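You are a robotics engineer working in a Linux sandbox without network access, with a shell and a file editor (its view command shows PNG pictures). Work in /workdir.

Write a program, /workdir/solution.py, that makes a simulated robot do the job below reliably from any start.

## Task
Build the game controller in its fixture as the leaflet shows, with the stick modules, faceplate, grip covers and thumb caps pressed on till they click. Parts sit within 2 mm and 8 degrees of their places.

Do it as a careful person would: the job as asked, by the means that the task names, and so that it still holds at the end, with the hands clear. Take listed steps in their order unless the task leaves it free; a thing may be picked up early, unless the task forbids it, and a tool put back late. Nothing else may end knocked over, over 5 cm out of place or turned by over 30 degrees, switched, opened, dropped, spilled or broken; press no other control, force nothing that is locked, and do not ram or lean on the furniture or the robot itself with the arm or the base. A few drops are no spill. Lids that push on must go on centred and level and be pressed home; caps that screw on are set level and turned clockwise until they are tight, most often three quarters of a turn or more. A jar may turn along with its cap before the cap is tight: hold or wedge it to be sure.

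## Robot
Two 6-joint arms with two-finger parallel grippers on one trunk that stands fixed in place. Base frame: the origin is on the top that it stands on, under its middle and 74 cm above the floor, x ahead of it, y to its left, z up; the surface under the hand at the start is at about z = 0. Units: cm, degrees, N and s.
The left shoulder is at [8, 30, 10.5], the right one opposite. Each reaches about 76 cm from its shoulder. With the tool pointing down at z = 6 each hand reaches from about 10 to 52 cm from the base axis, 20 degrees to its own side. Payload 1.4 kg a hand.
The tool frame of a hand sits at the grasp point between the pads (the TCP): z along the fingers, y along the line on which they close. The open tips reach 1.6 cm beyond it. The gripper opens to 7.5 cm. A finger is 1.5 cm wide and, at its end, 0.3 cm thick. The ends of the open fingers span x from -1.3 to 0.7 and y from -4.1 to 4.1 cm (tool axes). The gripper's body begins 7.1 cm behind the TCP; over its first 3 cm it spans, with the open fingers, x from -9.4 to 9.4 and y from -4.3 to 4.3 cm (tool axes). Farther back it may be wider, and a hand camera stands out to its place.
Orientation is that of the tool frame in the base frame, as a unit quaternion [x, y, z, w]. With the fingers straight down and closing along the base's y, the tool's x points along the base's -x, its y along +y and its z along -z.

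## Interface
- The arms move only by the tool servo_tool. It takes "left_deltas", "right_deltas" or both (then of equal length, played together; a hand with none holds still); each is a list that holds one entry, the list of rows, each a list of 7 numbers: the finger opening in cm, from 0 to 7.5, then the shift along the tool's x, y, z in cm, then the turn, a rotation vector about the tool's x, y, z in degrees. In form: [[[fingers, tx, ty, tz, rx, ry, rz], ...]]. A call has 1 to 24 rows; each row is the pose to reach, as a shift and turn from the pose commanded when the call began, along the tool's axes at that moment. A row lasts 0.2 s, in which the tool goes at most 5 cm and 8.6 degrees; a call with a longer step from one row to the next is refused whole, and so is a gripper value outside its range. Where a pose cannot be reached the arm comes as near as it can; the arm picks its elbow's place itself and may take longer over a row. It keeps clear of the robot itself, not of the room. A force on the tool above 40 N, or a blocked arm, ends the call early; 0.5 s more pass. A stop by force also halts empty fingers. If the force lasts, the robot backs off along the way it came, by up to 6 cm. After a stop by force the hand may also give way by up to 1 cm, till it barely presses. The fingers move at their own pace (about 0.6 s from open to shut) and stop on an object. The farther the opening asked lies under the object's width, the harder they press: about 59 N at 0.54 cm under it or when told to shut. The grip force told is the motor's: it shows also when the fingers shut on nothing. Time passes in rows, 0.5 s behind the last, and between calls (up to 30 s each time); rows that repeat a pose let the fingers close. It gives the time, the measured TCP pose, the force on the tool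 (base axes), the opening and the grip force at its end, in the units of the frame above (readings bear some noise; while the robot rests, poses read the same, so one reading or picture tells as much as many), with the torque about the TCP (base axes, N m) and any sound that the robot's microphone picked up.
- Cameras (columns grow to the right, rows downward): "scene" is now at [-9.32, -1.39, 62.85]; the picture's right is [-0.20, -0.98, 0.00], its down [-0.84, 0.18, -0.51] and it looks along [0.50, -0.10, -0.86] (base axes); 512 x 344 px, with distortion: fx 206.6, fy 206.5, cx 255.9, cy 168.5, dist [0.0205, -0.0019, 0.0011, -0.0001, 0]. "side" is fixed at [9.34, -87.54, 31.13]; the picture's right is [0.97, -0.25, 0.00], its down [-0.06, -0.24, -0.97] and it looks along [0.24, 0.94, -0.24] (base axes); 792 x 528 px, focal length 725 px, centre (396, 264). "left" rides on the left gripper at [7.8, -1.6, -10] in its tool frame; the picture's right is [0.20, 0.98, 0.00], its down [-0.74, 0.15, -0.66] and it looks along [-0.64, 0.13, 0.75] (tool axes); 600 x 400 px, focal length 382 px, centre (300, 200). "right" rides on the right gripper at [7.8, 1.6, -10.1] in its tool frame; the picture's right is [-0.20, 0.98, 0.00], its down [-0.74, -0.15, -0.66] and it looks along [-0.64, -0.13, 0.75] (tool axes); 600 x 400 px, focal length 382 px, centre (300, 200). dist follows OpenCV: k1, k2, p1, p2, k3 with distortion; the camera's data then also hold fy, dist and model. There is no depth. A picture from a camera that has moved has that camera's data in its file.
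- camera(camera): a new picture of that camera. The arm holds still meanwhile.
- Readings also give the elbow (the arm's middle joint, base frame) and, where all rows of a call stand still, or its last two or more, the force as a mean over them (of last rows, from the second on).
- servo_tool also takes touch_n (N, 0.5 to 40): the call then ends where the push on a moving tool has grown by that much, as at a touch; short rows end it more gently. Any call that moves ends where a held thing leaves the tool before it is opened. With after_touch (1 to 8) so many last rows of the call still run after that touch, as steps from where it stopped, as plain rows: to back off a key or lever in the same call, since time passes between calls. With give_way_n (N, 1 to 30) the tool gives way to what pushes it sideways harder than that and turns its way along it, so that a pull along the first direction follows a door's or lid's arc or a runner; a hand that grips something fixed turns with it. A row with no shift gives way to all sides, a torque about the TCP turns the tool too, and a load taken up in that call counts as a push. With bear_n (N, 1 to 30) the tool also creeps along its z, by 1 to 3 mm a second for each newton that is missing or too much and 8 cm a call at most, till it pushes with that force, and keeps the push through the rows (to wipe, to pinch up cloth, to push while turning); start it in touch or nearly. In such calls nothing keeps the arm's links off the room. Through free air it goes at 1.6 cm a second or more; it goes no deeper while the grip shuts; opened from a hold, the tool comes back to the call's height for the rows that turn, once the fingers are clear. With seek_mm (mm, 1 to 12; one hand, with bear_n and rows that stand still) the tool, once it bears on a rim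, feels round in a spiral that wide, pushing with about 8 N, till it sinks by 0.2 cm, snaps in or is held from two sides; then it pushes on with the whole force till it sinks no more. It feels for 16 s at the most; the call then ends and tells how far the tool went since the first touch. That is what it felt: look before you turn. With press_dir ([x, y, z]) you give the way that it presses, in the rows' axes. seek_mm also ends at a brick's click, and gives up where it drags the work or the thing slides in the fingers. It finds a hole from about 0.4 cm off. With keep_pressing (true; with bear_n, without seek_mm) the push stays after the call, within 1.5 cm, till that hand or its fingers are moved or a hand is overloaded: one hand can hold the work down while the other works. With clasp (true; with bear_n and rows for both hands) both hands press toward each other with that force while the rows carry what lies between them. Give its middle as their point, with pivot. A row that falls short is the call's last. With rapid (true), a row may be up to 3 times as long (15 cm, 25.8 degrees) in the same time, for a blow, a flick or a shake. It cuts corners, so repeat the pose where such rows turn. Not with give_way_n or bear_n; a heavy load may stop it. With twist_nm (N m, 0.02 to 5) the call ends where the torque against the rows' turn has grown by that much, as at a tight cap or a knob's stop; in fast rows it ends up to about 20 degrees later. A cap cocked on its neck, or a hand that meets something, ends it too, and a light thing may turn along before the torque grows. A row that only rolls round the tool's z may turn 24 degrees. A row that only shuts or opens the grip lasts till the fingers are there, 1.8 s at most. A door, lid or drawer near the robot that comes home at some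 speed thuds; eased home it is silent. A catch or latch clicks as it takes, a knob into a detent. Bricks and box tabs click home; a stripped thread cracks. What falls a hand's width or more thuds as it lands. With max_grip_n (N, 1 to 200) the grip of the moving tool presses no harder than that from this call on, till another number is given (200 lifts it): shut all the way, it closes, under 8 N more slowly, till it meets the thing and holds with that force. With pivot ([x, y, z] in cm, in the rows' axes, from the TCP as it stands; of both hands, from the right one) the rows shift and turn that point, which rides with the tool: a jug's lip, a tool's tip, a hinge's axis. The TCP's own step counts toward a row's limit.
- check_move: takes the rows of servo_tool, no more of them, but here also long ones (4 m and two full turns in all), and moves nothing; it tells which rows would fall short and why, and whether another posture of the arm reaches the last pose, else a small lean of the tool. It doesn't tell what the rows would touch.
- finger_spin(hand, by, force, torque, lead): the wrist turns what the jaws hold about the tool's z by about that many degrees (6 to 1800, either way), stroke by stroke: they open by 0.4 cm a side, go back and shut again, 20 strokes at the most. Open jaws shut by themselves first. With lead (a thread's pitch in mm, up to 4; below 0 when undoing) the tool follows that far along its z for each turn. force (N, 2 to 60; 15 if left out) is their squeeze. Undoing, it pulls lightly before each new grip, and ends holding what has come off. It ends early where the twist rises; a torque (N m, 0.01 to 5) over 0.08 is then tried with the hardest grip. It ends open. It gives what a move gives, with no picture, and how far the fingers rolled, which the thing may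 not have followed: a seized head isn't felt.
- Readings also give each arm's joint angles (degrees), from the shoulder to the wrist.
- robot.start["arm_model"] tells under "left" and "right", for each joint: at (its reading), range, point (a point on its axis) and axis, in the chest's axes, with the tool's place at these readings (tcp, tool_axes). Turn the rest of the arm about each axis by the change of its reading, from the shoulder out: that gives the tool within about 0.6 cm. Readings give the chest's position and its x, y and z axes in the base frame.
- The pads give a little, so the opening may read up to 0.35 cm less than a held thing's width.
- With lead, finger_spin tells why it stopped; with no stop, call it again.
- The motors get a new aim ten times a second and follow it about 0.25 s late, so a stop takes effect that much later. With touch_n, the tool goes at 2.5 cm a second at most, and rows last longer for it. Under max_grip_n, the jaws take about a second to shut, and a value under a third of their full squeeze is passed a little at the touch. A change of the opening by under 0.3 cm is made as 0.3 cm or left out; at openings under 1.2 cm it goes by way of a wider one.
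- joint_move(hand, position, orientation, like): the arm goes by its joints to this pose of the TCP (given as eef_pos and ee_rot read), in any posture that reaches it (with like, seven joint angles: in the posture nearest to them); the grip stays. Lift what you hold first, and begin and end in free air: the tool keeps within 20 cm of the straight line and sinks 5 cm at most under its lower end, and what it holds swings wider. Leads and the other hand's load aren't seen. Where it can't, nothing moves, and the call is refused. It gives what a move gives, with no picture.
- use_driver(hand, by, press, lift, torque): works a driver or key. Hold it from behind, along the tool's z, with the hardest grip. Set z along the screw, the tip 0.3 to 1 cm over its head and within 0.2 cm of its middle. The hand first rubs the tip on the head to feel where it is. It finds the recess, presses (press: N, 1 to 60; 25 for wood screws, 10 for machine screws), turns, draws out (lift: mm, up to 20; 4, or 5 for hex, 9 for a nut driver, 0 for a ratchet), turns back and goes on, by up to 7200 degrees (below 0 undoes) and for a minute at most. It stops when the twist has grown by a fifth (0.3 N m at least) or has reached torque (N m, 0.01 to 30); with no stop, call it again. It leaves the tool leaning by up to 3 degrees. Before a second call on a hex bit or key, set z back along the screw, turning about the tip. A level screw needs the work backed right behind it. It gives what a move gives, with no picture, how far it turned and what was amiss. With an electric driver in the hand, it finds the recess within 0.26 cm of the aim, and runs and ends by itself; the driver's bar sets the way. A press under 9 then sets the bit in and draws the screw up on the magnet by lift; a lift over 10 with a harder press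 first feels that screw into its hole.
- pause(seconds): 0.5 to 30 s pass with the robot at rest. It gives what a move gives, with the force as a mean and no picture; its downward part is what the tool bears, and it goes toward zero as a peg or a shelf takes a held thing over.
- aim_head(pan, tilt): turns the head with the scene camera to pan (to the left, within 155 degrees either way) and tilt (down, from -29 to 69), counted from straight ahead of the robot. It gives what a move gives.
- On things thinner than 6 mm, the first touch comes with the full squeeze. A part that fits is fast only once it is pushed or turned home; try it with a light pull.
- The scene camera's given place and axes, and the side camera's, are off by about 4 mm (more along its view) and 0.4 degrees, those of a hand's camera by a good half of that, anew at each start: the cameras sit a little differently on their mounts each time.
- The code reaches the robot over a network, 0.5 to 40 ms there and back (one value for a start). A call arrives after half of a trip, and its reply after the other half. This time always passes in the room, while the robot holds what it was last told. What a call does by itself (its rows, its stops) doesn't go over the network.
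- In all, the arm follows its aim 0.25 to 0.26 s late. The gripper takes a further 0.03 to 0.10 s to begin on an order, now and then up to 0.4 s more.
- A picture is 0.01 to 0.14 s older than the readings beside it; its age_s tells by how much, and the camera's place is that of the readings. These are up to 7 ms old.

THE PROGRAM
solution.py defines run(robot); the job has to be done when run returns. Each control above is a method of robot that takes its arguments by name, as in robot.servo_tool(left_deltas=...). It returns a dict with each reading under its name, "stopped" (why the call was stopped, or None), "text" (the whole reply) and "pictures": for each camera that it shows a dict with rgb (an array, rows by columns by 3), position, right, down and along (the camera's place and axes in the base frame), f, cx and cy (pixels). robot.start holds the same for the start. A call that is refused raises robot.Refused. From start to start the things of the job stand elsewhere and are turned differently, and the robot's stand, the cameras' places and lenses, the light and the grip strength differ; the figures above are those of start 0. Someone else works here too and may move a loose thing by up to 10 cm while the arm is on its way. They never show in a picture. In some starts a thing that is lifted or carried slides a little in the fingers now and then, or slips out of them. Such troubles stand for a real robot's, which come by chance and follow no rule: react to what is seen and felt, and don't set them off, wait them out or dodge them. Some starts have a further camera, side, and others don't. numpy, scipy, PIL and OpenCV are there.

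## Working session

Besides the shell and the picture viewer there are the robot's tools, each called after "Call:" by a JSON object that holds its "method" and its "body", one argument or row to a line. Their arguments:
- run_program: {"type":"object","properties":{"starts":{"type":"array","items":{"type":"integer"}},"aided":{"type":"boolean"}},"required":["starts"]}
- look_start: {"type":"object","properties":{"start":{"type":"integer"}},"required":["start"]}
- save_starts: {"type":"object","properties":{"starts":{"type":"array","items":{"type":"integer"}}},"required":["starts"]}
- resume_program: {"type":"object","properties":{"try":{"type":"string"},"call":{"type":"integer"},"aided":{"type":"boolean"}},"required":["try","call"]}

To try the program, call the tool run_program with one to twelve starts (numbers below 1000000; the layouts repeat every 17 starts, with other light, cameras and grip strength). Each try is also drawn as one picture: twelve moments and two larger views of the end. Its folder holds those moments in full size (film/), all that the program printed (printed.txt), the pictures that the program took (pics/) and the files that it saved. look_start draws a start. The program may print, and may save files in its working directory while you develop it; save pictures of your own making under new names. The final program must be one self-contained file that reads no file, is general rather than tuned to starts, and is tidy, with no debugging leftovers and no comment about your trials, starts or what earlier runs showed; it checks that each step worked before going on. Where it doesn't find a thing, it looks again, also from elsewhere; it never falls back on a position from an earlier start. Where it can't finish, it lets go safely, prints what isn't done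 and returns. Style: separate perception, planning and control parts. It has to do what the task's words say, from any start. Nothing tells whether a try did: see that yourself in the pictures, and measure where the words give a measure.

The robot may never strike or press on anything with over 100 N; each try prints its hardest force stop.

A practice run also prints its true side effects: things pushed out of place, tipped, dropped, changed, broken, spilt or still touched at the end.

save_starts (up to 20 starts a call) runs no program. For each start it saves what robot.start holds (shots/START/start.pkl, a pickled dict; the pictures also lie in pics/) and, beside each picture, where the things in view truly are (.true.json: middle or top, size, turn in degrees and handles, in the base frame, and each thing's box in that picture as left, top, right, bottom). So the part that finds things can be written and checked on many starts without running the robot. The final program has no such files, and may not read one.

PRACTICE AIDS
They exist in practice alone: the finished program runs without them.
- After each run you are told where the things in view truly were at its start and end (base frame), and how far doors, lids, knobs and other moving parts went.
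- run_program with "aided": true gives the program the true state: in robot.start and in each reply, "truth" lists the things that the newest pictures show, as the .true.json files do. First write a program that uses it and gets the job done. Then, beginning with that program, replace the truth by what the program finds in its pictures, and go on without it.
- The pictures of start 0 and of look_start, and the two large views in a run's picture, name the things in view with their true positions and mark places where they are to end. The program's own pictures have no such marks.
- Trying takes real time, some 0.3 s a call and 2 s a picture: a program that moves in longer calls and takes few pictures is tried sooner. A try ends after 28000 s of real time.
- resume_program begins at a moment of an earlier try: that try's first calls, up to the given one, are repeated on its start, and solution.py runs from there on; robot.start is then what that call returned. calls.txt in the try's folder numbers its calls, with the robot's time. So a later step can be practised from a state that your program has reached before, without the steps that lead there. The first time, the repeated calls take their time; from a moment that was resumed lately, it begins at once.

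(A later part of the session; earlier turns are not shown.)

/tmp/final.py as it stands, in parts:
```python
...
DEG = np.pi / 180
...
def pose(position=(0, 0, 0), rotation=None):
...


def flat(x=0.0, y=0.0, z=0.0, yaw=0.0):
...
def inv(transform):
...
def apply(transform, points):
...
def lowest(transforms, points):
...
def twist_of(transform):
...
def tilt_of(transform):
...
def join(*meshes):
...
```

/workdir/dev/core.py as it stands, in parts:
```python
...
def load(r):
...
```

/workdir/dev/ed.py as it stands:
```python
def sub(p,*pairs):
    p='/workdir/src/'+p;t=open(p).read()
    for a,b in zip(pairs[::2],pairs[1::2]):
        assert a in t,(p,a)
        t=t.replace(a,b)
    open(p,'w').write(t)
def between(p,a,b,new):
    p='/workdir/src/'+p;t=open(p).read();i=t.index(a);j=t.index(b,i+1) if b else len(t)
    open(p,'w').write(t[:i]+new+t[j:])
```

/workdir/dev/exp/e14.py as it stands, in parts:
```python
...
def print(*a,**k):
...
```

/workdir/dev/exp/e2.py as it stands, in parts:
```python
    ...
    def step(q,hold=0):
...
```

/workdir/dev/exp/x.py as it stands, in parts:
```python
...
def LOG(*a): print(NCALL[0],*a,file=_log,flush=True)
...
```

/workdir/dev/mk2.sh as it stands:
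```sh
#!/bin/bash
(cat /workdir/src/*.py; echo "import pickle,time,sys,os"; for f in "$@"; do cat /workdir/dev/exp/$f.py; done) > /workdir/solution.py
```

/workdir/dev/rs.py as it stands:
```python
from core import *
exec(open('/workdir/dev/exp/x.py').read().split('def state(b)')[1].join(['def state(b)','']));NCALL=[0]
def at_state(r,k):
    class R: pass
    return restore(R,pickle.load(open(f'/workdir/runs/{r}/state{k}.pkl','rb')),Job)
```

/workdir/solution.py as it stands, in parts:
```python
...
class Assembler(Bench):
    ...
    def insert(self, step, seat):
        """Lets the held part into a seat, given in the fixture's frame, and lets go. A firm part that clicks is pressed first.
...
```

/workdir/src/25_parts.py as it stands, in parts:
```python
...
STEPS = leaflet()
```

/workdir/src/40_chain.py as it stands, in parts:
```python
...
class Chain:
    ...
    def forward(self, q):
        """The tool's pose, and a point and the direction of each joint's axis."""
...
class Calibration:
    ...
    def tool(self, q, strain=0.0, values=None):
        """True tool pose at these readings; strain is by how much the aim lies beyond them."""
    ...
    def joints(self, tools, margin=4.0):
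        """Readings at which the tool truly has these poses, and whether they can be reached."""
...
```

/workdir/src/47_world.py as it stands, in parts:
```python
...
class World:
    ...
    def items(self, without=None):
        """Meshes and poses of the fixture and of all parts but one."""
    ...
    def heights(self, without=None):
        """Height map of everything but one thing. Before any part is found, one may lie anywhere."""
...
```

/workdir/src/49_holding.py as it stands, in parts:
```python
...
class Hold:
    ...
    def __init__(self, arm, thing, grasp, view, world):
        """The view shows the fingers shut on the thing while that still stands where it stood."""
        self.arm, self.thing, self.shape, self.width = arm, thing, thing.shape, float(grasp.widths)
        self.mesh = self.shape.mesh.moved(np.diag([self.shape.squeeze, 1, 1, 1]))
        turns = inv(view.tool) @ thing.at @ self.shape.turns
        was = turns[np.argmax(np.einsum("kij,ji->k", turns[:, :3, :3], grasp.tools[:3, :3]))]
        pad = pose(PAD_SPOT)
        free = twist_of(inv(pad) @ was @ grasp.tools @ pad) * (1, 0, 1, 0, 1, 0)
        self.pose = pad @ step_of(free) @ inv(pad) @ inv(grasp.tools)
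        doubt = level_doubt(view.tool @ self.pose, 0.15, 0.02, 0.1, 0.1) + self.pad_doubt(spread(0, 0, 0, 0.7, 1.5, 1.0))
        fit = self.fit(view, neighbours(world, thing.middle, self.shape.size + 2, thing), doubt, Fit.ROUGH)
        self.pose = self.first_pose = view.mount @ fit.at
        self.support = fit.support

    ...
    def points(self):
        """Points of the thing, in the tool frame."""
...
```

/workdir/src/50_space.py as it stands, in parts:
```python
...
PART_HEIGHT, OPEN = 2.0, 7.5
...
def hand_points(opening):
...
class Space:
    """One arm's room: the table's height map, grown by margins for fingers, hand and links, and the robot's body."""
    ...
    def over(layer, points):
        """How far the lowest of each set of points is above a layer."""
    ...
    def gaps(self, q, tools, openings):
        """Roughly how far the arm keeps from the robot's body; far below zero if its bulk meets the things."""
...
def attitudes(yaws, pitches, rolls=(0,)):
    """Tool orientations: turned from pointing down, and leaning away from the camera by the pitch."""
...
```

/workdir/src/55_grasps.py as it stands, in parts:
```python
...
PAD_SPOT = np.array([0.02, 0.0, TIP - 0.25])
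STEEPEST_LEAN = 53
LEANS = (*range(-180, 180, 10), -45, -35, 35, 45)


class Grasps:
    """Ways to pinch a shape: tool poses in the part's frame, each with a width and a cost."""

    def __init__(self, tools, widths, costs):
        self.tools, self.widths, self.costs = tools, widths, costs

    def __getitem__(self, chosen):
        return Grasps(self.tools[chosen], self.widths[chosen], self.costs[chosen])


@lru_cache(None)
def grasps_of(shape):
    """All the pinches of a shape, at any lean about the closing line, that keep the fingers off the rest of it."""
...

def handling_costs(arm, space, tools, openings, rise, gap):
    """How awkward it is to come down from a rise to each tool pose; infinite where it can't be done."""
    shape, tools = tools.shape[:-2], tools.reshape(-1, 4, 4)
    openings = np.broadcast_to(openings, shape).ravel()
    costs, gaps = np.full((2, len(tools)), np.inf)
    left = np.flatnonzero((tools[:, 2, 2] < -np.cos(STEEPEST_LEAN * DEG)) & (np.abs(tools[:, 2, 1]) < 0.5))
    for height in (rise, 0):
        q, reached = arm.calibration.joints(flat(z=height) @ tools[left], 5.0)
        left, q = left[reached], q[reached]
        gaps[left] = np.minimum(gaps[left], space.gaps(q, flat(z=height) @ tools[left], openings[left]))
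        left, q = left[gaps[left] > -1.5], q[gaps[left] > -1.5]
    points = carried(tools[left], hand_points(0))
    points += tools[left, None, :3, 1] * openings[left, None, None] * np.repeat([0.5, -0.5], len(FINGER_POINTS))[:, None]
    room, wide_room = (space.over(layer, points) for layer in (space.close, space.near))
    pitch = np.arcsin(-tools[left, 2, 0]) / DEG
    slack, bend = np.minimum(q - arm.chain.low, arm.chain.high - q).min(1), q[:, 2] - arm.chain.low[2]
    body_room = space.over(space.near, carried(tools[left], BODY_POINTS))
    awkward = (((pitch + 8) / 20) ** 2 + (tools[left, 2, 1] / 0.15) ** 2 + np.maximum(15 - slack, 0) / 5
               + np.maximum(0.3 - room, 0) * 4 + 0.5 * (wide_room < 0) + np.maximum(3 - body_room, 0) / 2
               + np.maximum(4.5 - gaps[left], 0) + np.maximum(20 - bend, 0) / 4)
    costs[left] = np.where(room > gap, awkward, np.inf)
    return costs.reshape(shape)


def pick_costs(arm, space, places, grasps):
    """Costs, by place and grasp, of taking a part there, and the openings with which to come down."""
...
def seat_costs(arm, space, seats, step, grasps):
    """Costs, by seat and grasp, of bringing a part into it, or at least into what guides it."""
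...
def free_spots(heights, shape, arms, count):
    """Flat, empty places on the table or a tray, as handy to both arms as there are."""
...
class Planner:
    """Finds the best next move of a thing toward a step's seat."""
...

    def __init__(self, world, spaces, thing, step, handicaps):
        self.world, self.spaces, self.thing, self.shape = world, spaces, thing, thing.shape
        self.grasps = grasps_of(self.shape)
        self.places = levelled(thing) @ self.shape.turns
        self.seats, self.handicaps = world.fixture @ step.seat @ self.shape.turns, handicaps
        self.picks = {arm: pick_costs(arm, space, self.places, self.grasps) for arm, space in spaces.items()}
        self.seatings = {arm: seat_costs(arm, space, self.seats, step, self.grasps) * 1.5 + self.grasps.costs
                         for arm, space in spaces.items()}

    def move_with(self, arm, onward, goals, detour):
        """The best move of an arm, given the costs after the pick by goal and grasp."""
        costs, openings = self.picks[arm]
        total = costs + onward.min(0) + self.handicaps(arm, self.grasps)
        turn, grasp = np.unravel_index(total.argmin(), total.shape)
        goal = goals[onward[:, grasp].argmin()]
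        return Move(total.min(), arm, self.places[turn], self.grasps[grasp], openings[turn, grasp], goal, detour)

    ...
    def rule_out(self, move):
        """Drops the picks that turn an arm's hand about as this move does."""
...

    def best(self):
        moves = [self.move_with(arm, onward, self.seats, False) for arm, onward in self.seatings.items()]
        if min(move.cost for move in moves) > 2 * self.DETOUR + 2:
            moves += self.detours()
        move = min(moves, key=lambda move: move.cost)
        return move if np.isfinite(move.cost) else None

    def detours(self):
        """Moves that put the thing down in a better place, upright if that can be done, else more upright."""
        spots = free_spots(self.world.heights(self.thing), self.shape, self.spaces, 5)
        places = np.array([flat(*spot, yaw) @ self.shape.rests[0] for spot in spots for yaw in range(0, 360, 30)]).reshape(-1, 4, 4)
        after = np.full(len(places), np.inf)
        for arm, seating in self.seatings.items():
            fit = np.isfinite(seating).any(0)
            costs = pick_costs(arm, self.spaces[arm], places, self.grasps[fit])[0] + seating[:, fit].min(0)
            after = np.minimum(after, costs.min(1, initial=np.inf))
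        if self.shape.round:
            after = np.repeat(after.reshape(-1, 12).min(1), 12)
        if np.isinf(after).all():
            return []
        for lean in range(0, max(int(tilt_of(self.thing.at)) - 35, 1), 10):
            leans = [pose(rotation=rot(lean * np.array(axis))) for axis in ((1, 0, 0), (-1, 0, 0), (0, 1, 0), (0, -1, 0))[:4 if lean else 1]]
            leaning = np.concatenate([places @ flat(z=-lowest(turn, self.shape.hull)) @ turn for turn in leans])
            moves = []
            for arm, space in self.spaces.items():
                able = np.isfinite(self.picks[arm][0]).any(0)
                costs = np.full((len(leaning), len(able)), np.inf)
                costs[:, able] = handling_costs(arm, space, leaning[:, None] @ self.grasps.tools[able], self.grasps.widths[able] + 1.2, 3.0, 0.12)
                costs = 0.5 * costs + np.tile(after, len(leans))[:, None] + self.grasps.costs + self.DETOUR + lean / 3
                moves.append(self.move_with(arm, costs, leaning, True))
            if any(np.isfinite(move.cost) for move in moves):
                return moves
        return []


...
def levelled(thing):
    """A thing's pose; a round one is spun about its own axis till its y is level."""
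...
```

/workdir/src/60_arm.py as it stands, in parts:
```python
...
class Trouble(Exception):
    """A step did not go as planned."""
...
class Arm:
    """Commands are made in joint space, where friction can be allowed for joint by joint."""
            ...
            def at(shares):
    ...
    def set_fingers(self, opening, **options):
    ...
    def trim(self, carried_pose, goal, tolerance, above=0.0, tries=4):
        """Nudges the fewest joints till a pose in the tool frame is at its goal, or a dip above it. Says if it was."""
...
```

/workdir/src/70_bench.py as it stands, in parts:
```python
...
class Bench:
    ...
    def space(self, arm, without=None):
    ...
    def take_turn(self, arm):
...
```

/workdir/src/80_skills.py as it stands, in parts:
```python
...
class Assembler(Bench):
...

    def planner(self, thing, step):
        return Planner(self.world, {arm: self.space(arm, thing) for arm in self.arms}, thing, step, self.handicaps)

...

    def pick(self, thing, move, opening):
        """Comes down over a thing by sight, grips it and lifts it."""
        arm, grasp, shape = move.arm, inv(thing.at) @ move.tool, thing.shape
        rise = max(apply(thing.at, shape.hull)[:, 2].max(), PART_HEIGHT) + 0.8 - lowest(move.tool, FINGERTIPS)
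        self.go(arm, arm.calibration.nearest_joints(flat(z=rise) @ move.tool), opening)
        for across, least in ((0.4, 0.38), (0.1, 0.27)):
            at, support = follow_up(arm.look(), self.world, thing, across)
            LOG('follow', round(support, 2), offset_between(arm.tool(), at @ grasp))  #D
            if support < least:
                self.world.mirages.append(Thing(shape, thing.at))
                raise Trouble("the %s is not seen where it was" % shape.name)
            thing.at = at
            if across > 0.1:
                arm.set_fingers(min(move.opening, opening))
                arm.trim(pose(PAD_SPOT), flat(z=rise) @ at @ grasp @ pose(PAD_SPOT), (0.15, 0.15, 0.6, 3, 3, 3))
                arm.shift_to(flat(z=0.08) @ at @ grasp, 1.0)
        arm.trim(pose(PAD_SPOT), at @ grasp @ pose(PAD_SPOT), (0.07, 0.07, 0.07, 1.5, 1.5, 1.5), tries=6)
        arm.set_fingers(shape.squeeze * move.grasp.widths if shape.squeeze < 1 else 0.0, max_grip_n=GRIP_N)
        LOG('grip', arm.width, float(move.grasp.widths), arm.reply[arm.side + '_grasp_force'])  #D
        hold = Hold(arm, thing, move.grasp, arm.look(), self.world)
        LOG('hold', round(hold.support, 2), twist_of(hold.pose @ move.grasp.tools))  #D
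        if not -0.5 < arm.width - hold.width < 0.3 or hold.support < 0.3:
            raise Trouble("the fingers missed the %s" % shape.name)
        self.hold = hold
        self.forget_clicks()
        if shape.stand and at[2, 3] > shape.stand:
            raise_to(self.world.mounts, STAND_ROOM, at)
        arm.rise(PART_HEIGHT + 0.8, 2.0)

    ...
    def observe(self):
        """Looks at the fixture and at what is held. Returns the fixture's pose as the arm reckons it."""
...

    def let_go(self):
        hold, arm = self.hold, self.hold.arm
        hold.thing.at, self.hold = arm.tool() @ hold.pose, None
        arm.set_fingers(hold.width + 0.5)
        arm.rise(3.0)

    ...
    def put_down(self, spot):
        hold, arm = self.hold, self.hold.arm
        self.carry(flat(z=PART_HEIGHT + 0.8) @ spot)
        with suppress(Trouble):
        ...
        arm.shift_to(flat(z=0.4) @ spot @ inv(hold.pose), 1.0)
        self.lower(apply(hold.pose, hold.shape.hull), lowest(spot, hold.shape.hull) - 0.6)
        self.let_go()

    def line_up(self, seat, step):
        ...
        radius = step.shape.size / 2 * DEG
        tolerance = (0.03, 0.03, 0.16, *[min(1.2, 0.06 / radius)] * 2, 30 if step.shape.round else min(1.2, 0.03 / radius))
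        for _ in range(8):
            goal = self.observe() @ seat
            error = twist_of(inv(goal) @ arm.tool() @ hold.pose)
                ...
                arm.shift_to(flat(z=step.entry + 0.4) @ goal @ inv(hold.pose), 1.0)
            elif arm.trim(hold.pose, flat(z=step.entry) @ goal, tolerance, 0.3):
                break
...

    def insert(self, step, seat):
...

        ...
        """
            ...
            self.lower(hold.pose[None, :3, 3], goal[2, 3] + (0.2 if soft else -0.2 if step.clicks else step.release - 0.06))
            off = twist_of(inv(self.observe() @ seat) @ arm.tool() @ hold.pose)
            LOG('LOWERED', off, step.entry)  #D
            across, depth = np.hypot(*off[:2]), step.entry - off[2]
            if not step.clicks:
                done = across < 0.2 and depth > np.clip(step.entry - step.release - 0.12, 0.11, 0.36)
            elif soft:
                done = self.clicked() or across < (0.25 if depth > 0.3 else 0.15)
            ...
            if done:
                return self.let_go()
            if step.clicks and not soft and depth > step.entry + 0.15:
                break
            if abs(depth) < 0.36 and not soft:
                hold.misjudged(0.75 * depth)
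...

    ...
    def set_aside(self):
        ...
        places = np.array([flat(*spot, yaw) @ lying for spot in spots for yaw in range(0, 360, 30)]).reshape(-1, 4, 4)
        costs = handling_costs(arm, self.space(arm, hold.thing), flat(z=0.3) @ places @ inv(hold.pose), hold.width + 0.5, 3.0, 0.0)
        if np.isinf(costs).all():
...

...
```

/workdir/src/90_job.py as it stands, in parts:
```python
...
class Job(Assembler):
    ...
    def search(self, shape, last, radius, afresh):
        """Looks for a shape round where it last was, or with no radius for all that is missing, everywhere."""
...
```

```bash
cd /workdir/dev; cat > mc_lying.py <<'E'
from rs import *
np.set_printoptions(precision=2,suppress=True,linewidth=250)
from multiprocessing import Pool
def job(k):
    b=at_state('037_start78',k);st=STEPS[k];th=next(t for t in b.world.loose if t.shape is st.shape);b.tried=[]
    rng=np.random.default_rng(k);out=[]
    spots=free_spots(b.world.heights(th),st.shape,b.arms,3)
    for i,r in enumerate(st.shape.rests[1:]):
        res=[]
        for yaw in (10,130,250):
            th.at=flat(*spots[1],yaw)@r
            m=b.planner(th,st).best()
            res.append('none' if m is None else '%.0f/w%.2f/%s'%(m.cost,m.grasp.widths,'%.0f'%tilt_of(m.goal) if m.detour else 'seat'))
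        out.append(f'{st.shape.name} up={r[2,:3]} tilt {tilt_of(r):.0f} h={apply(r,st.shape.middle)[2]:.2f}: {res}')
    return '\n'.join(out)
if __name__=='__main__':
    with Pool(3) as p:
        for o in p.imap(job,[int(a) for a in sys.argv[1:]]): print(o,flush=True)
E
nproc; time python3 mc_lying.py 0 2 3 5 6 8 10 11 15 16 17
```

```text
2
rumble motor up=[ 0.  0. -1.] tilt 180 h=0.68: ['48/w1.60/100', '48/w1.60/100', '47/w1.60/100']
rumble motor up=[-1.  0.  0.] tilt 90 h=0.78: ['18/w1.60/20', '16/w1.60/10', '20/w1.60/0']
rumble motor up=[ 0. -1.  0.] tilt 90 h=0.80: ['20/w2.09/10', '23/w2.09/0', '21/w2.09/20']
rumble motor up=[0. 1. 0.] tilt 90 h=0.80: ['22/w2.09/10', '21/w2.09/10', '20/w2.09/10']
rumble motor up=[ 0.   -0.72  0.69] tilt 46 h=0.95: ['11/w2.09/0', '11/w2.09/0', '10/w2.09/seat']
rumble motor up=[0.   0.72 0.69] tilt 46 h=0.95: ['11/w2.09/0', '11/w2.09/0', '11/w2.09/0']
rumble motor up=[0.63 0.63 0.47] tilt 62 h=1.03: ['none', 'none', 'none']
rumble motor up=[ 0.63 -0.63  0.47] tilt 62 h=1.03: ['none', 'none', 'none']
rumble motor up=[1. 0. 0.] tilt 90 h=1.30: ['18/w1.60/10', '18/w1.60/10', '17/w1.60/10']
battery pack up=[1. 0. 0.] tilt 90 h=1.50: ['20/w4.60/10', '19/w4.60/20', '19/w4.60/10']
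shoulder button up=[-1.  0.  0.] tilt 90 h=0.63: ['23/w2.42/20', '23/w2.42/20', '25/w2.42/30']
shoulder button up=[1. 0. 0.] tilt 90 h=0.69: ['21/w2.42/10', '20/w2.42/20', '20/w2.42/10']
shoulder button up=[ 0.27 -0.96  0.  ] tilt 90 h=1.14: ['19/w1.33/10', '21/w1.33/10', '21/w1.33/20']
shoulder button up=[0.27 0.96 0.  ] tilt 90 h=1.14: ['21/w1.33/10', '23/w1.33/20', '20/w1.33/10']
circuit board up=[ 0.02 -0.   -1.  ] tilt 179 h=0.65: ['46/w4.33/80', '46/w4.33/80', '48/w4.33/80']
orange stick module up=[ 0.94  0.   -0.33] tilt 110 h=0.92: ['27/w1.88/40', '26/w1.88/40', '28/w1.88/50']
orange stick module up=[-0.99  0.   -0.12] tilt 97 h=0.97: ['22/w1.88/30', '19/w1.88/20', '33/w0.39/20']
orange stick module up=[ 0.    0.81 -0.58] tilt 126 h=1.03: ['none', '32/w1.58/50', '31/w1.58/50']
orange stick module up=[ 0.   -0.99 -0.16] tilt 99 h=1.05: ['21/w1.58/10', '21/w1.58/10', '21/w1.58/30']
orange stick module up=[-0.79  0.53 -0.3 ] tilt 108 h=1.07: ['41/w0.39/50', '45/w0.39/60', '41/w0.39/50']
orange stick module up=[-0.79 -0.42 -0.45] tilt 117 h=1.12: ['none', 'none', 'none']
orange stick module up=[-0.66  0.31 -0.68] tilt 133 h=1.14: ['none', 'none', 'none']
orange stick module up=[-0.41 -0.78 -0.46] tilt 117 h=1.14: ['none', 'none', 'none']
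orange stick module up=[ 0.41 -0.78 -0.46] tilt 117 h=1.17: ['none', 'none', 'none']
orange stick module up=[ 0.  0. -1.] tilt 180 h=1.51: ['none', 'none', 'none']
left grip cover up=[ 0.  0. -1.] tilt 180 h=0.98: ['46/w3.75/90', '46/w3.75/90', '50/w3.20/90']
left grip cover up=[ 0.3   0.96 -0.  ] tilt 90 h=1.43: ['23/w3.75/10', '23/w3.75/20', '21/w3.75/10']
left grip cover up=[-0.04 -1.    0.  ] tilt 90 h=1.54: ['19/w3.75/0', '17/w3.75/0', '17/w3.75/20']
left grip cover up=[-1.  0.  0.] tilt 90 h=1.65: ['21/w3.20/10', '24/w3.20/0', '17/w3.20/seat']
left grip cover up=[ 0.74 -0.67  0.  ] tilt 90 h=1.99: ['none', 'none', 'none']
left grip cover up=[ 0.98 -0.18  0.  ] tilt 90 h=2.08: ['22/w3.20/10', '20/w3.20/10', '17/w3.20/0']
faceplate up=[ 0.  0. -1.] tilt 180 h=0.57: ['45/w5.67/90', '49/w5.67/80', '46/w5.67/80']
yellow face button up=[-0.92  0.38 -0.  ] tilt 90 h=0.53: ['22/w1.07/30', '19/w1.07/seat', '18/w1.07/10']
centre button up=[-1.  0.  0.] tilt 90 h=0.42: ['24/w1.74/30', '24/w1.74/30', '24/w1.74/30']
centre button up=[0. 1. 0.] tilt 90 h=0.87: ['19/w0.84/10', '19/w0.84/20', '18/w0.84/10']
direction pad up=[ 0.  0. -1.] tilt 180 h=0.62: ['50/w0.87/90', '50/w0.87/90', '50/w0.87/90']
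direction pad up=[-0.87  0.    0.49] tilt 61 h=1.02: ['11/w2.54/0', '8/w2.54/seat', '10/w2.54/0']
direction pad up=[-0.66 -0.66  0.37] tilt 68 h=1.05: ['none', 'none', 'none']
orange thumb cap up=[ 0.  0. -1.] tilt 180 h=0.57: ['53/w1.77/130', '53/w1.77/130', '53/w1.77/130']
orange thumb cap up=[-0.95 -0.12  0.29] tilt 73 h=0.75: ['11/w1.77/seat', '8/w1.77/seat', '8/w1.77/seat']
real	0m44.395s
user	1m12.285s
sys	0m3.565s
```

```bash
cd /workdir; awk '$1>=170 && $1<=400' runs/037_start70/log.txt | grep -v "trim\|track" | cut -c1-150; echo; awk '$1>=280 && $1<=570' runs/037_start69/log.txt | grep -v "trim\|track" | cut -c1-150; cat > dev/seq.py <<'E'
import re,glob,sys
for f in [f for a in sys.argv[1:] for f in sorted(glob.glob(f'/workdir/runs/{a}*/log.txt'))]:
    seq=[];n='';h=''
    def flush():
        if len(seq)>1: print(f.split('/')[3],n,h,' | '.join(f'{x:.2f} {y:.2f} {z:.2f}' for x,y,z,e in seq))
        seq.clear()
    for l in open(f):
        if '=====' in l: flush(); n=' '.join(l.split()[3:5])
        if ' hold ' in l:
            flush(); m=re.search(r'\[(.*?)\]',l); h=[float(v) for v in m[1].split()[:3]]
        m=re.search(r'LOWERED \[(.*?)\] (\S*)',l)
        if m: seq.append([float(v) for v in m[1].split()[:3]]+[float(m[2])])
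    flush()
E
python3 dev/seq.py 037
```

```text
172 follow 0.62 [-0.01  0.1  -2.05 -0.33 -0.05 -0.24]
175 follow 0.57 [-0.02 -0.16  0.06 -0.69 -0.32 -0.51]
182 grip 1.52 1.6 25.6
183 hold 0.6 [-0.13  0.01 -0.19 -0.01 -1.17  0.15]
189 SLID 0.53 0.65 0.1 [-0.05 -0.   -0.   -0.01  1.06  0.01]
189 SLID 0.53 0.66 0.1 [-0.05 -0.   -0.01 -0.01  1.04  0.01]
213 LOWERED [-0.01  0.05  0.28  0.58  1.25  0.46] 0.43
234 LOWERED [ 0.    0.01  0.34  0.37  0.33 -0.97] 0.43
259 LOWERED [-0.06  0.06  0.39  1.08  0.63  0.35] 0.43
299 LOWERED [-0.07  0.    0.42  1.38  0.47  0.27] 0.43
342 LOWERED [ 0.18 -0.15  0.93  1.36  0.01 -0.07] 0.43
343 TROUBLE the rumble motor does not go in
343 MISHAP 
343 PRINT Starting again on the rumble motor: the rumble motor does not go in
366 inspect 0.69 [ 0.07 -0.07 -0.19] 0.1
368 MOVE right 5.0 [27.3   8.76  1.12] pitch 0 w 2.09 4.3 gap 4.0 0 
371 follow 0.72 [ 0.    0.01 -2.04 -0.48  0.16 -0.57]
374 follow 0.61 [ 0.07  0.07 -0.35  0.02 -0.08 -0.06]
379 grip 2.02 2.09 27.3
380 hold 0.49 [-0.11 -0.01  0.09  0.25 -0.02  0.02]

286 LOWERED [-0.05  0.01  0.19 -0.67  1.8  -0.33] 0.43
290 CHECK 0.74 0.74 [-0.01 -0.02  0.05  0.02 -1.04  0.35] [0.74]
290 ===== 2 battery pack
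298 inspect 0.84 [0.08 0.24 0.03] 0.2
299 MOVE left 5.6 [31.97 25.67  0.51] pitch -20 w 4.6 6.8 gap 11.8 0 
302 follow 0.77 [-0.05  0.13 -2.47  0.23 -0.26  0.21]
305 follow 0.78 [ 0.2  -0.01 -0.02  0.11 -0.34  0.16]
308 grip 4.51 4.6 26.4
309 hold 0.75 [-0.07  0.02 -0.03  0.15 -0.67  0.14]
316 SLID 0.65 0.87 -0.12 [-0.03 -0.    0.17  0.   -2.79  0.  ]
316 SLID 0.65 0.87 -0.12 [-0.03 -0.    0.17  0.   -2.81  0.  ]
337 SLID 0.67 0.83 0.06 [ 0.02 -0.    0.    0.01 -1.7   0.  ]
337 LOWERED [ 0.02  0.    0.51 -0.44 -1.43 -0.12] 0.48
382 LOWERED [-0.15 -0.02  0.51 -0.09 -0.17  0.02] 0.48
429 LOWERED [-0.09 -0.01  0.5   0.32 -0.3  -0.  ] 0.48
472 LOWERED [ 0.07 -0.03  0.62  0.25 -1.01 -0.16] 0.48
474 SLID 0.67 0.83 0.16 [-0.04 -0.    0.16 -0.01 -0.55 -0.02]
517 LOWERED [-0.08 -0.    0.54  0.3  -0.24 -0.1 ] 0.48
518 TROUBLE the battery pack does not go in
518 MISHAP 
518 PRINT Starting again on the battery pack: the battery pack does not go in
544 inspect 0.89 [-0.13  0.08 -0.38] 0.1
546 MOVE right 4.4 [28.5   7.63  0.86] pitch 0 w 4.6 6.8 gap 3.7 0 
549 follow 0.94 [ 0.02 -0.09 -2.41 -0.31  0.01  0.1 ]
552 follow 0.88 [ 0.07  0.08 -0.08  0.26 -0.23  0.46]
559 grip 4.51 4.6 26.8
560 hold 0.92 [-0.03 -0.02 -0.09 -0.23 -2.23 -0.49]
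564 SLID 0.85 0.93 0.45 [ 0.01 -0.   -0.01 -0.02 -1.52 -0.  ]
564 SLID 0.85 0.93 0.45 [ 0.01 -0.   -0.01 -0.02 -1.51 -0.  ]
566 SLID 0.85 0.95 0.13 [ 0.    0.    0.02 -0.02 -1.69 -0.01]
566 SLID 0.85 0.95 0.13 [ 0.    0.    0.02 -0.02 -1.68 -0.01]
037_start102 shoulder button [-0.04, -0.03, 0.07] -0.05 -0.06 0.53 | -0.05 -0.00 0.02
037_start102 direction pad [-0.07, -0.01, -0.04] -0.00 -0.01 1.07 | -0.08 0.06 0.19
037_start69 battery pack [-0.07, 0.02, -0.03] 0.02 0.00 0.51 | -0.15 -0.02 0.51 | -0.09 -0.01 0.50 | 0.07 -0.03 0.62 | -0.08 -0.00 0.54
037_start69 green face [-0.03, -0.03, 0.06] -0.00 -0.03 1.00 | 0.04 0.10 0.48
037_start70 rumble motor [-0.13, 0.01, -0.19] -0.01 0.05 0.28 | 0.00 0.01 0.34 | -0.06 0.06 0.39 | -0.07 0.00 0.42 | 0.18 -0.15 0.93
037_start70 shoulder button [0.06, -0.02, 0.16] 0.01 -0.02 0.61 | -0.01 -0.03 0.20
037_start71 shoulder button [-0.03, -0.01, 0.04] -0.07 0.03 0.47 | -0.06 0.01 0.18
037_start71 red face [-0.08, 0.02, -0.05] 0.05 -0.04 1.02 | 0.06 -0.00 0.53
037_start71 centre button [-0.02, -0.0, -0.01] -0.00 -0.02 0.99 | -0.06 0.08 0.53
037_start78 yellow face [0.06, 0.0, 0.04] -0.03 0.04 1.08 | -0.05 0.05 0.51
037_start78 red face [-0.16, 0.01, 0.01] -0.00 0.04 1.10 | 0.06 0.03 0.44
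037_start84 shoulder button [0.02, 0.0, -0.05] -0.07 -0.04 0.41 | -0.06 -0.01 0.11
037_start84 red face [0.03, -0.02, 0.04] 0.01 -0.00 1.03 | 0.06 0.07 0.67
```

```bash
cd /workdir/dev; cat > _a.py <<'E'
from core import *
import collections,re
T=collections.defaultdict(list);E=collections.defaultdict(list)
for r in sorted(glob.glob('/workdir/runs/037_*')+glob.glob('/workdir/runs/033_*')):
    D=pickle.load(open(r+'/D.pkl','rb'));S={s['call']:s for s in D['sends']}
    class R: start=D['start']
    ch={h:Arm(R,h).chain for h in('left','right')}
    last=None
    for l in open(r+'/log.txt'):
        w=l.split()
        if len(w)<2 or not w[0].isdigit(): continue
        c=int(w[0])
        if w[1] in('hold',): last=c;n=0
        if w[1]=='trim' and last: n+=1
        if w[1]=='LOWERED' and last:
            k=max(x for x in S if x<=c);q=S[k]['q1'];p=ch[S[k]['side']].forward(q)[0][:3,3]
            off=[float(v) for v in re.search(r'\[(.*?)\]',l)[1].split()]
            T[int(q[2]//10*10)].append((n,np.hypot(*off[:2]),np.linalg.norm(p[:2]-ch[S[k]['side']].points[0,:2])));n=0
    del D
for k in sorted(T):
    a=np.array(T[k]);print(k,len(a),'trims mean %.1f  max %d  across mean %.3f  >0.1: %d  reach %.0f'%(a[:,0].mean(),a[:,0].max(),a[:,1].mean(),(a[:,1]>.1).sum(),a[:,2].mean()))
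E
python3 _a.py;  awk '$1>=338 && $1<=384' ../runs/037_start69/log.txt | cut -c1-150
```

```text
30 3 trims mean 23.0  max 28  across mean 0.123  >0.1: 1  reach 52
40 6 trims mean 13.5  max 28  across mean 0.050  >0.1: 0  reach 49
50 24 trims mean 18.0  max 28  across mean 0.063  >0.1: 4  reach 46
60 45 trims mean 17.3  max 32  across mean 0.061  >0.1: 5  reach 43
70 36 trims mean 11.3  max 28  across mean 0.081  >0.1: 9  reach 39
80 47 trims mean 13.3  max 28  across mean 0.040  >0.1: 2  reach 36
90 38 trims mean 12.3  max 28  across mean 0.058  >0.1: 5  reach 32
100 35 trims mean 12.7  max 28  across mean 0.053  >0.1: 2  reach 31
110 20 trims mean 12.0  max 28  across mean 0.061  >0.1: 1  reach 30
120 3 trims mean 16.0  max 26  across mean 0.039  >0.1: 0  reach 25
130 1 trims mean 13.0  max 13  across mean 0.108  >0.1: 1  reach 24
339 track 0.83
341 track 0.84
341 trim [ 0.5  0.4  1.6 -0.5 -0.6  0.2]
342 trim [-4.8 -2.6  1.4 -0.4 -0.6 -0.2]
343 trim [-3.2 -1.   1.4 -0.2 -0.9 -0.2]
344 trim [-3.1 -1.5  1.  -0.1 -1.1 -0.3]
346 track 0.83
346 trim [ 3.9  2.5 -1.1  0.2 -1.5  0. ]
347 trim [ 4.4 -3.8 -0.1 -0.1 -1.4  0. ]
348 trim [ 1.2 -1.1  0.2  0.  -1.  -0. ]
349 trim [ 4.8  0.3  0.5 -0.2 -1.   0.8]
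351 track 0.89
351 trim [-3.4 -4.  -0.1 -0.2 -0.7 -0. ]
352 trim [ 3.2  5.8 -0.9  0.2 -1.1  0.3]
353 trim [-0.5  3.2 -0.1 -0.1 -0.7  0.2]
354 trim [ 2.2  0.5 -0.1 -0.2 -0.7  0.1]
356 track 0.88
356 trim [-4.8 -4.1 -0.3 -0.3 -0.6 -0.2]
357 trim [ 0.5  1.5  0.6 -0.1 -1.2  0.5]
358 trim [ 2.7  1.1 -0.3  0.1 -1.2 -0.1]
359 trim [-1.9 -1.7 -0.3 -0.1 -1.  -0.2]
361 track 0.84
361 trim [ 2.9 -2.   0.6 -0.2 -1.2  0.4]
362 trim [ 2.4  1.5  0.5  0.1 -1.1  0.3]
363 trim [ 6.2  2.   0.4  0.  -0.9  0.2]
364 trim [-6.9 -4.2 -0.3 -0.4 -0.3  0.1]
366 track 0.85
366 trim [ 0.3 -0.1  0.9 -0.  -1.   0.4]
367 trim [ 1.5  0.5 -0.2  0.1 -1.   0.4]
368 trim [ 1.9  0.2 -0.1 -0.1 -0.8  0.5]
369 trim [-1.3  0.   1.  -0.1 -0.7  0.5]
371 track 0.86
371 trim [-0.5 -0.2 -0.9  0.1 -0.9  0.2]
372 trim [-1.1 -0.8 -0.1  0.1 -0.9  0.2]
373 trim [ 1.6  0.9 -0.1  0.1 -0.9  0.3]
374 trim [ 3.2  2.1 -0.3  0.1 -0.8  0.4]
382 track 0.86
382 LOWERED [-0.15 -0.02  0.51 -0.09 -0.17  0.02] 0.48
384 track 0.83
384 trim [-3.  -9.3 -3.8 -1.4 -0.6 -0.1]
```

```bash
cd /workdir/dev; cat > /tmp/e.py <<'E'
from ed import *
sub('55_grasps.py','''LEANS = (*range(-180, 180, 10), -45, -35, 35, 45)
''','''LEANS = (*range(-180, 180, 10), -45, -35, 35, 45)
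LOOSE_COST = 10.0
''','''    """Ways to pinch a shape: tool poses in the part's frame, each with a width and a cost."""

    def __init__(self, tools, widths, costs):
        self.tools, self.widths, self.costs = tools, widths, costs

    def __getitem__(self, chosen):
        return Grasps(self.tools[chosen], self.widths[chosen], self.costs[chosen])
''','''    """Ways to pinch a shape: tool poses in the part's frame, each with a width and a cost.

    Loose ones leave it open how the part will sit in the fingers, and will only do for a detour.
    """

    def __init__(self, tools, widths, costs, loose=False):
        self.tools, self.widths, self.costs, self.loose = tools, widths, costs, loose

    def __getitem__(self, chosen):
        return Grasps(self.tools[chosen], self.widths[chosen], self.costs[chosen], self.loose)
''','''def handling_costs(''','''def loose_grasps(thing):
    """Ways to clamp a thing across its middle as it lies, from whichever side."""
    options = []
    for turn, height in product(attitudes(range(0, 360, 15), (-45, *range(-35, 36, 10), 45)), (0, 0.3)):
        across = (apply(thing.at, thing.shape.hull) - thing.middle) @ turn[:, 1]
        spot = thing.middle + turn[:, 1] * (across.max() + across.min()) / 2 + (0, 0, height)
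        options.append((inv(thing.at) @ pose(spot, turn) @ pose(-PAD_SPOT), np.ptp(across), LOOSE_COST + 2 * height))
    grasps = Grasps(*map(np.array, zip(*options)), loose=True)
    return grasps[grasps.widths < OPEN - 1.2]


def handling_costs(''')
between('55_grasps.py','    def __init__(self, world, spaces, thing, step, handicaps):','    def move_with(','''    def __init__(self, world, spaces, thing, step, handicaps, loosely):
        self.world, self.spaces, self.thing, self.shape, self.handicaps = world, spaces, thing, thing.shape, handicaps
        self.firm, self.seats = grasps_of(self.shape), world.fixture @ step.seat @ self.shape.turns
        self.grasps, self.places = (loose_grasps(thing), thing.at[None]) if loosely else (self.firm, levelled(thing) @ self.shape.turns)
        self.picks = {arm: pick_costs(arm, space, self.places, self.grasps) for arm, space in spaces.items()}
        self.seatings = {arm: seat_costs(arm, space, self.seats, step, self.firm) * 1.5 + self.firm.costs for arm, space in spaces.items()}

''')
between('55_grasps.py','    def best(self):','    def detours(','''    def best(self):
        moves = [self.move_with(arm, onward, self.seats, False) for arm, onward in self.seatings.items() if not self.grasps.loose]
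        if all(move.cost > 2 * self.DETOUR + 2 for move in moves) and len(self.grasps.costs):
            moves += self.detours()
        return min((move for move in moves if np.isfinite(move.cost)), key=lambda move: move.cost, default=None)

''')
sub('55_grasps.py','places, self.grasps[fit])[0]','places, self.firm[fit])[0]')
between('80_skills.py','    def planner(self','    def pick(','''    def planner(self, thing, step, loosely=False):
        return Planner(self.world, {arm: self.space(arm, thing) for arm in self.arms}, thing, step, self.handicaps, loosely)

    def vet(self, planner, best):
        """The best of a planner's moves with its cost and the opening with which to go there, unless none beats the one given.

        Where the hand comes near the robot's body, the robot is asked too. Narrow fingers need less room there.
        """
        for _ in range(25):
            move = planner.best()
            if move is None or move.cost >= best[0]:
                break
            arm = move.arm
            self.take_turn(arm)
            for handicap, opening in ((0, min(move.opening + 1.0, OPEN)), (3, float(move.grasp.widths) + 0.6)):
                arm.set_fingers(opening)
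                gap = planner.spaces[arm].gaps(arm.calibration.joints(move.tool)[0], move.tool, opening)
                hindrance = 0 if gap > 4.5 else arm.hindrance(move.tool)
                LOG('MOVE', move.arm.side, round(move.cost, 1), planner.thing.middle, 'pitch', round(np.arcsin(-move.tool[2, 0]) / DEG), 'w', round(float(move.grasp.widths), 2), 'LOOSE' * move.grasp.loose, round(opening, 1), 'gap', round(float(gap), 1), hindrance, move.goal[:2, 3] if move.detour else '', round(tilt_of(move.goal)))  #D
                best = min(best, (move.cost + handicap + 5 * hindrance, move, opening), key=lambda option: option[0])
                if hindrance == 0:
                    break
            if best[0] == move.cost:
                break
            planner.rule_out(move)
        return best

    def plan(self, thing, step):
        """The best move toward the seat, and the opening with which to go there."""
        best = self.vet(self.planner(thing, step), (np.inf, None, None))
        if best[0] > 2 * LOOSE_COST and not thing.shape.round:
            best = self.vet(self.planner(thing, step, loosely=True), best)
        if np.isinf(best[0]):
            raise Trouble("no way was found to take the %s" % thing.shape.name)
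        return best[1:]

''')
sub('80_skills.py','''        arm.trim(pose(PAD_SPOT), at @ grasp @ pose(PAD_SPOT), (0.07, 0.07, 0.07, 1.5, 1.5, 1.5), tries=6)
''','''        for slack in (0.07, 0.11, 0.18):
            arm.trim(pose(PAD_SPOT), at @ grasp @ pose(PAD_SPOT), (slack, slack, slack, 1.5, 1.5, 1.5))
''','''        if not -0.5 < arm.width - hold.width < 0.3 or hold.support < 0.3:
''','''        if not (arm.width > 0.3 if move.grasp.loose else -0.5 < arm.width - hold.width < 0.3 and hold.support > 0.3):
''','''    def let_go(self):
        hold, arm = self.hold, self.hold.arm
        hold.thing.at, self.hold = arm.tool() @ hold.pose, None
        arm.set_fingers(hold.width + 0.5)
''','''    def let_go(self, play):
        hold, arm = self.hold, self.hold.arm
        hold.thing.at, self.hold = arm.tool() @ hold.pose, None
        arm.set_fingers(max(hold.width, arm.width) + play)
''','''lowest(spot, hold.shape.hull) - 0.6)
        self.let_go()''','''lowest(spot, hold.shape.hull) - 0.5)
        self.let_go(1.2)''','return self.let_go()','return self.let_go(0.5)',
'''hold.width + 0.5, 3.0, 0.0)''','''hold.width + 1.2, 3.0, 0.0)''',
'''        tolerance = (0.03, 0.03, 0.16, *[min(1.2, 0.06 / radius)] * 2, 30 if step.shape.round else min(1.2, 0.03 / radius))
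        for _ in range(8):
''','''        tolerance = np.array((0.03, 0.03, 0.16, *[min(1.2, 0.06 / radius)] * 2, 30 if step.shape.round else min(1.2, 0.03 / radius)))
        for slack in np.linspace(1, 2.5, 12):
''','''@ goal, tolerance, 0.3):''','''@ goal, slack * tolerance, 0.3):''',
'''            off = twist_of(inv(self.observe() @ seat) @ arm.tool() @ hold.pose)
            LOG('LOWERED', off, step.entry)  #D
            across, depth = np.hypot(*off[:2]), step.entry - off[2]
            if not step.clicks:
                done = across < 0.2 and depth > np.clip(step.entry - step.release - 0.12, 0.11, 0.36)
''','''            tool = inv(self.observe()) @ arm.tool()
            off = twist_of(inv(seat) @ tool @ hold.pose)
            across, depth = np.hypot(*off[:2]), step.entry - off[2]
            grounded = Space.over(self.space(arm, hold.thing).close, apply(self.world.fixture @ tool, hand_points(hold.width))) < 0.05
            LOG('LOWERED', off, step.entry, Space.over(self.space(arm, hold.thing).close, apply(self.world.fixture @ tool, hand_points(hold.width))).round(2))  #D
            if not step.clicks:
                done = across < 0.2 and depth > (0.11 if grounded else np.clip(step.entry - step.release - 0.12, 0.11, 0.36))
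''','''            if abs(depth) < 0.36 and not soft:''','''            if abs(depth) < 0.36 and not (soft or grounded):''')
sub('49_holding.py','''        self.arm, self.thing, self.shape, self.width = arm, thing, thing.shape, float(grasp.widths)
''','''        self.arm, self.thing, self.shape, self.width = arm, thing, thing.shape, arm.width if grasp.loose else float(grasp.widths)
''')
E
PYTHONPATH=. python3 /tmp/e.py; sed -i 's/m=b.planner(th,st).best()/m=b.planner(th,st).best()\n            if (m is None or m.cost>20) and not st.shape.round:\n                m2=b.planner(th,st,True).best()\n                if m2 and (m is None or m2.cost<m.cost): m=m2/; s/m.grasp.widths,/m.grasp.widths*(-1 if m.grasp.loose else 1),/; s/Pool(3)/Pool(2)/' mc_lying.py; time python3 mc_lying.py 0 6 8 15 16 3
```

```text
rumble motor up=[ 0.  0. -1.] tilt 180 h=0.68: ['48/w1.60/100', '48/w1.60/100', '47/w1.60/100']
rumble motor up=[-1.  0.  0.] tilt 90 h=0.78: ['18/w1.60/20', '16/w1.60/10', '20/w1.60/0']
rumble motor up=[ 0. -1.  0.] tilt 90 h=0.80: ['20/w2.09/10', '23/w2.09/0', '21/w2.09/20']
rumble motor up=[0. 1. 0.] tilt 90 h=0.80: ['22/w2.09/10', '21/w2.09/10', '20/w2.09/10']
rumble motor up=[ 0.   -0.72  0.69] tilt 46 h=0.95: ['11/w2.09/0', '11/w2.09/0', '10/w2.09/seat']
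rumble motor up=[0.   0.72 0.69] tilt 46 h=0.95: ['11/w2.09/0', '11/w2.09/0', '11/w2.09/0']
rumble motor up=[0.63 0.63 0.47] tilt 62 h=1.03: ['21/w-2.37/0', '21/w-2.37/0', '21/w-2.37/0']
rumble motor up=[ 0.63 -0.63  0.47] tilt 62 h=1.03: ['20/w-2.27/0', '22/w-2.27/0', '21/w-2.27/0']
rumble motor up=[1. 0. 0.] tilt 90 h=1.30: ['18/w1.60/10', '18/w1.60/10', '17/w1.60/10']
orange stick module up=[ 0.94  0.   -0.33] tilt 110 h=0.92: ['27/w1.88/40', '26/w1.88/40', '28/w1.88/50']
orange stick module up=[-0.99  0.   -0.12] tilt 97 h=0.97: ['22/w1.88/30', '19/w1.88/20', '30/w-2.44/20']
orange stick module up=[ 0.    0.81 -0.58] tilt 126 h=1.03: ['40/w-2.20/50', '32/w1.58/50', '31/w1.58/50']
orange stick module up=[ 0.   -0.99 -0.16] tilt 99 h=1.05: ['21/w1.58/10', '21/w1.58/10', '21/w1.58/30']
orange stick module up=[-0.79  0.53 -0.3 ] tilt 108 h=1.07: ['34/w-3.00/40', '34/w-3.00/30', '35/w-3.00/30']
orange stick module up=[-0.79 -0.42 -0.45] tilt 117 h=1.12: ['34/w-2.68/40', '39/w-2.82/40', '37/w-2.68/50']
orange stick module up=[-0.66  0.31 -0.68] tilt 133 h=1.14: ['42/w-2.63/70', '42/w-2.85/50', '43/w-2.85/60']
orange stick module up=[-0.41 -0.78 -0.46] tilt 117 h=1.14: ['34/w-2.63/40', '39/w-2.38/40', '38/w-2.63/50']
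orange stick module up=[ 0.41 -0.78 -0.46] tilt 117 h=1.17: ['37/w-2.92/40', '37/w-2.65/40', '38/w-2.65/50']
orange stick module up=[ 0.  0. -1.] tilt 180 h=1.51: ['56/w-2.25/100', '54/w-2.25/100', '55/w-2.62/100']
left grip cover up=[ 0.  0. -1.] tilt 180 h=0.98: ['46/w3.75/90', '46/w3.75/90', '50/w3.20/90']
left grip cover up=[ 0.3   0.96 -0.  ] tilt 90 h=1.43: ['23/w3.75/10', '23/w3.75/20', '21/w3.75/10']
left grip cover up=[-0.04 -1.    0.  ] tilt 90 h=1.54: ['19/w3.75/0', '17/w3.75/0', '17/w3.75/20']
left grip cover up=[-1.  0.  0.] tilt 90 h=1.65: ['21/w3.20/10', '24/w3.20/0', '17/w3.20/seat']
left grip cover up=[ 0.74 -0.67  0.  ] tilt 90 h=1.99: ['27/w-4.10/10', '28/w-3.95/10', '27/w-3.95/10']
left grip cover up=[ 0.98 -0.18  0.  ] tilt 90 h=2.08: ['22/w3.20/10', '20/w3.20/10', '17/w3.20/0']
centre button up=[-1.  0.  0.] tilt 90 h=0.42: ['24/w1.74/30', '24/w1.74/30', '24/w1.74/30']
centre button up=[0. 1. 0.] tilt 90 h=0.87: ['19/w0.84/10', '19/w0.84/20', '18/w0.84/10']
direction pad up=[ 0.  0. -1.] tilt 180 h=0.62: ['50/w0.87/90', '50/w0.87/90', '50/w0.87/90']
direction pad up=[-0.87  0.    0.49] tilt 61 h=1.02: ['11/w2.54/0', '8/w2.54/seat', '10/w2.54/0']
direction pad up=[-0.66 -0.66  0.37] tilt 68 h=1.05: ['21/w-2.46/0', '21/w-2.51/0', '27/w-2.53/0']
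shoulder button up=[-1.  0.  0.] tilt 90 h=0.63: ['23/w2.42/20', '23/w2.42/20', '25/w2.42/30']
shoulder button up=[1. 0. 0.] tilt 90 h=0.69: ['21/w2.42/10', '20/w2.42/20', '20/w2.42/10']
shoulder button up=[ 0.27 -0.96  0.  ] tilt 90 h=1.14: ['19/w1.33/10', '21/w1.33/10', '21/w1.33/20']
shoulder button up=[0.27 0.96 0.  ] tilt 90 h=1.14: ['21/w1.33/10', '23/w1.33/20', '20/w1.33/10']
real	1m8.434s
user	2m4.023s
sys	0m7.094s
```

```bash
cd /workdir/dev; cat > res.sh <<'E'
#!/bin/bash
# usage: res.sh RUN K [N] [end] - dev build that resumes RUN at step K for N steps; prints the call
cd /workdir/dev; ./mk2.sh x e14
F="state$2.pkl"; [ -n "$4" ] && F="D.pkl"
sed -i "s/    #RESUME/    RESUME=('$1',$2)/; s/\[k0:\]:/[k0:k0+${3:-1}]:/; s/state{k0}.pkl','rb'/$F','rb'/" ../solution.py
python3 - <<P
import re,pickletools
import sys;sys.path.insert(0,'/workdir/dev')
import pickle
print('call',pickle.load(open('/workdir/runs/$1/$F','rb'))['call'])
P
E
chmod +x res.sh; ./res.sh 037_start84 15 2
```

```text
call 974
```

Call:
{"method": "resume_program", "body": {
  "try": "037_start84",
  "call": 974
}}

```text
start 84: the program ran to its end; ended at 1313 s after 194 calls; force stops 0; side effects: none; picture: runs/038_start84/film.png
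truly, at the start (base frame, cm): battery pack middle [30.7, 13.8, 0.9], turned -56.0 degrees; main circuit board middle [41.0, 11.9, 1.8], turned -91.0 degrees; rumble motor middle [19.6, 25.5, 0.7], turned 169.0 degrees; shoulder button middle [49.2, -5.9, 0.8], turned 150.0 degrees; rumble motor middle [10.1, 15.8, 0.7], turned -73.0 degrees; shoulder button middle [37.5, 26.8, 0.8], turned 59.0 degrees; yellow face button middle [22.6, -21.1, 0.9], turned 22.0 degrees; red face button middle [19.8, -8.9, 0.9], turned -162.0 degrees; blue face button middle [47.2, -20.1, 0.9], turned -143.0 degrees; green face button middle [20.4, -45.5, 0.9], turned -46.0 degrees; direction pad middle [12.6, -23.2, 1.0], turned -130.0 degrees; centre button middle [17.3, -26.6, 0.8], turned -148.0 degrees; white faceplate middle [40.9, -34.2, 1.5], turned -90.0 degrees; orange stick module middle [19.2, 13.3, 1.1], turned -78.0 degrees; orange thumb cap middle [18.5, -23.2, 0.9], turned 8.0 degrees; left grip cover middle [43.3, 29.4, 1.0], turned 120.0 degrees
truly, at the end (base frame, cm): battery pack middle [32.7, -11.0, 2.0], turned -90.0 degrees; main circuit board middle [32.9, -11.0, 3.0], turned -90.0 degrees; rumble motor middle [28.7, -4.5, 2.9], turned -90.0 degrees; shoulder button middle [36.2, -7.1, 2.8], turned -90.0 degrees; shoulder button middle [36.2, -15.1, 2.8], turned -90.0 degrees; yellow face button middle [34.5, -16.3, 4.4], turned 23.0 degrees; red face button middle [33.4, -17.5, 4.4], turned 106.0 degrees; blue face button middle [32.1, -16.4, 4.4], turned -70.0 degrees; green face button middle [33.4, -15.1, 4.4], turned -19.0 degrees; direction pad middle [33.4, -5.8, 4.5], turned -90.0 degrees; centre button middle [34.6, -11.0, 4.3], turned -91.0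 degrees; white faceplate middle [33.2, -11.0, 3.8], turned -90.0 degrees; orange stick module middle [32.1, -9.0, 3.8], turned -90.0 degrees; orange thumb cap middle [18.5, -23.2, 0.9], turned 8.0 degrees; left grip cover middle [28.4, -4.8, 3.7], turned -90.0 degrees; purple stick module middle [32.1, -13.2, 3.8], turned -91.0 degrees
done
467 210 MB
```

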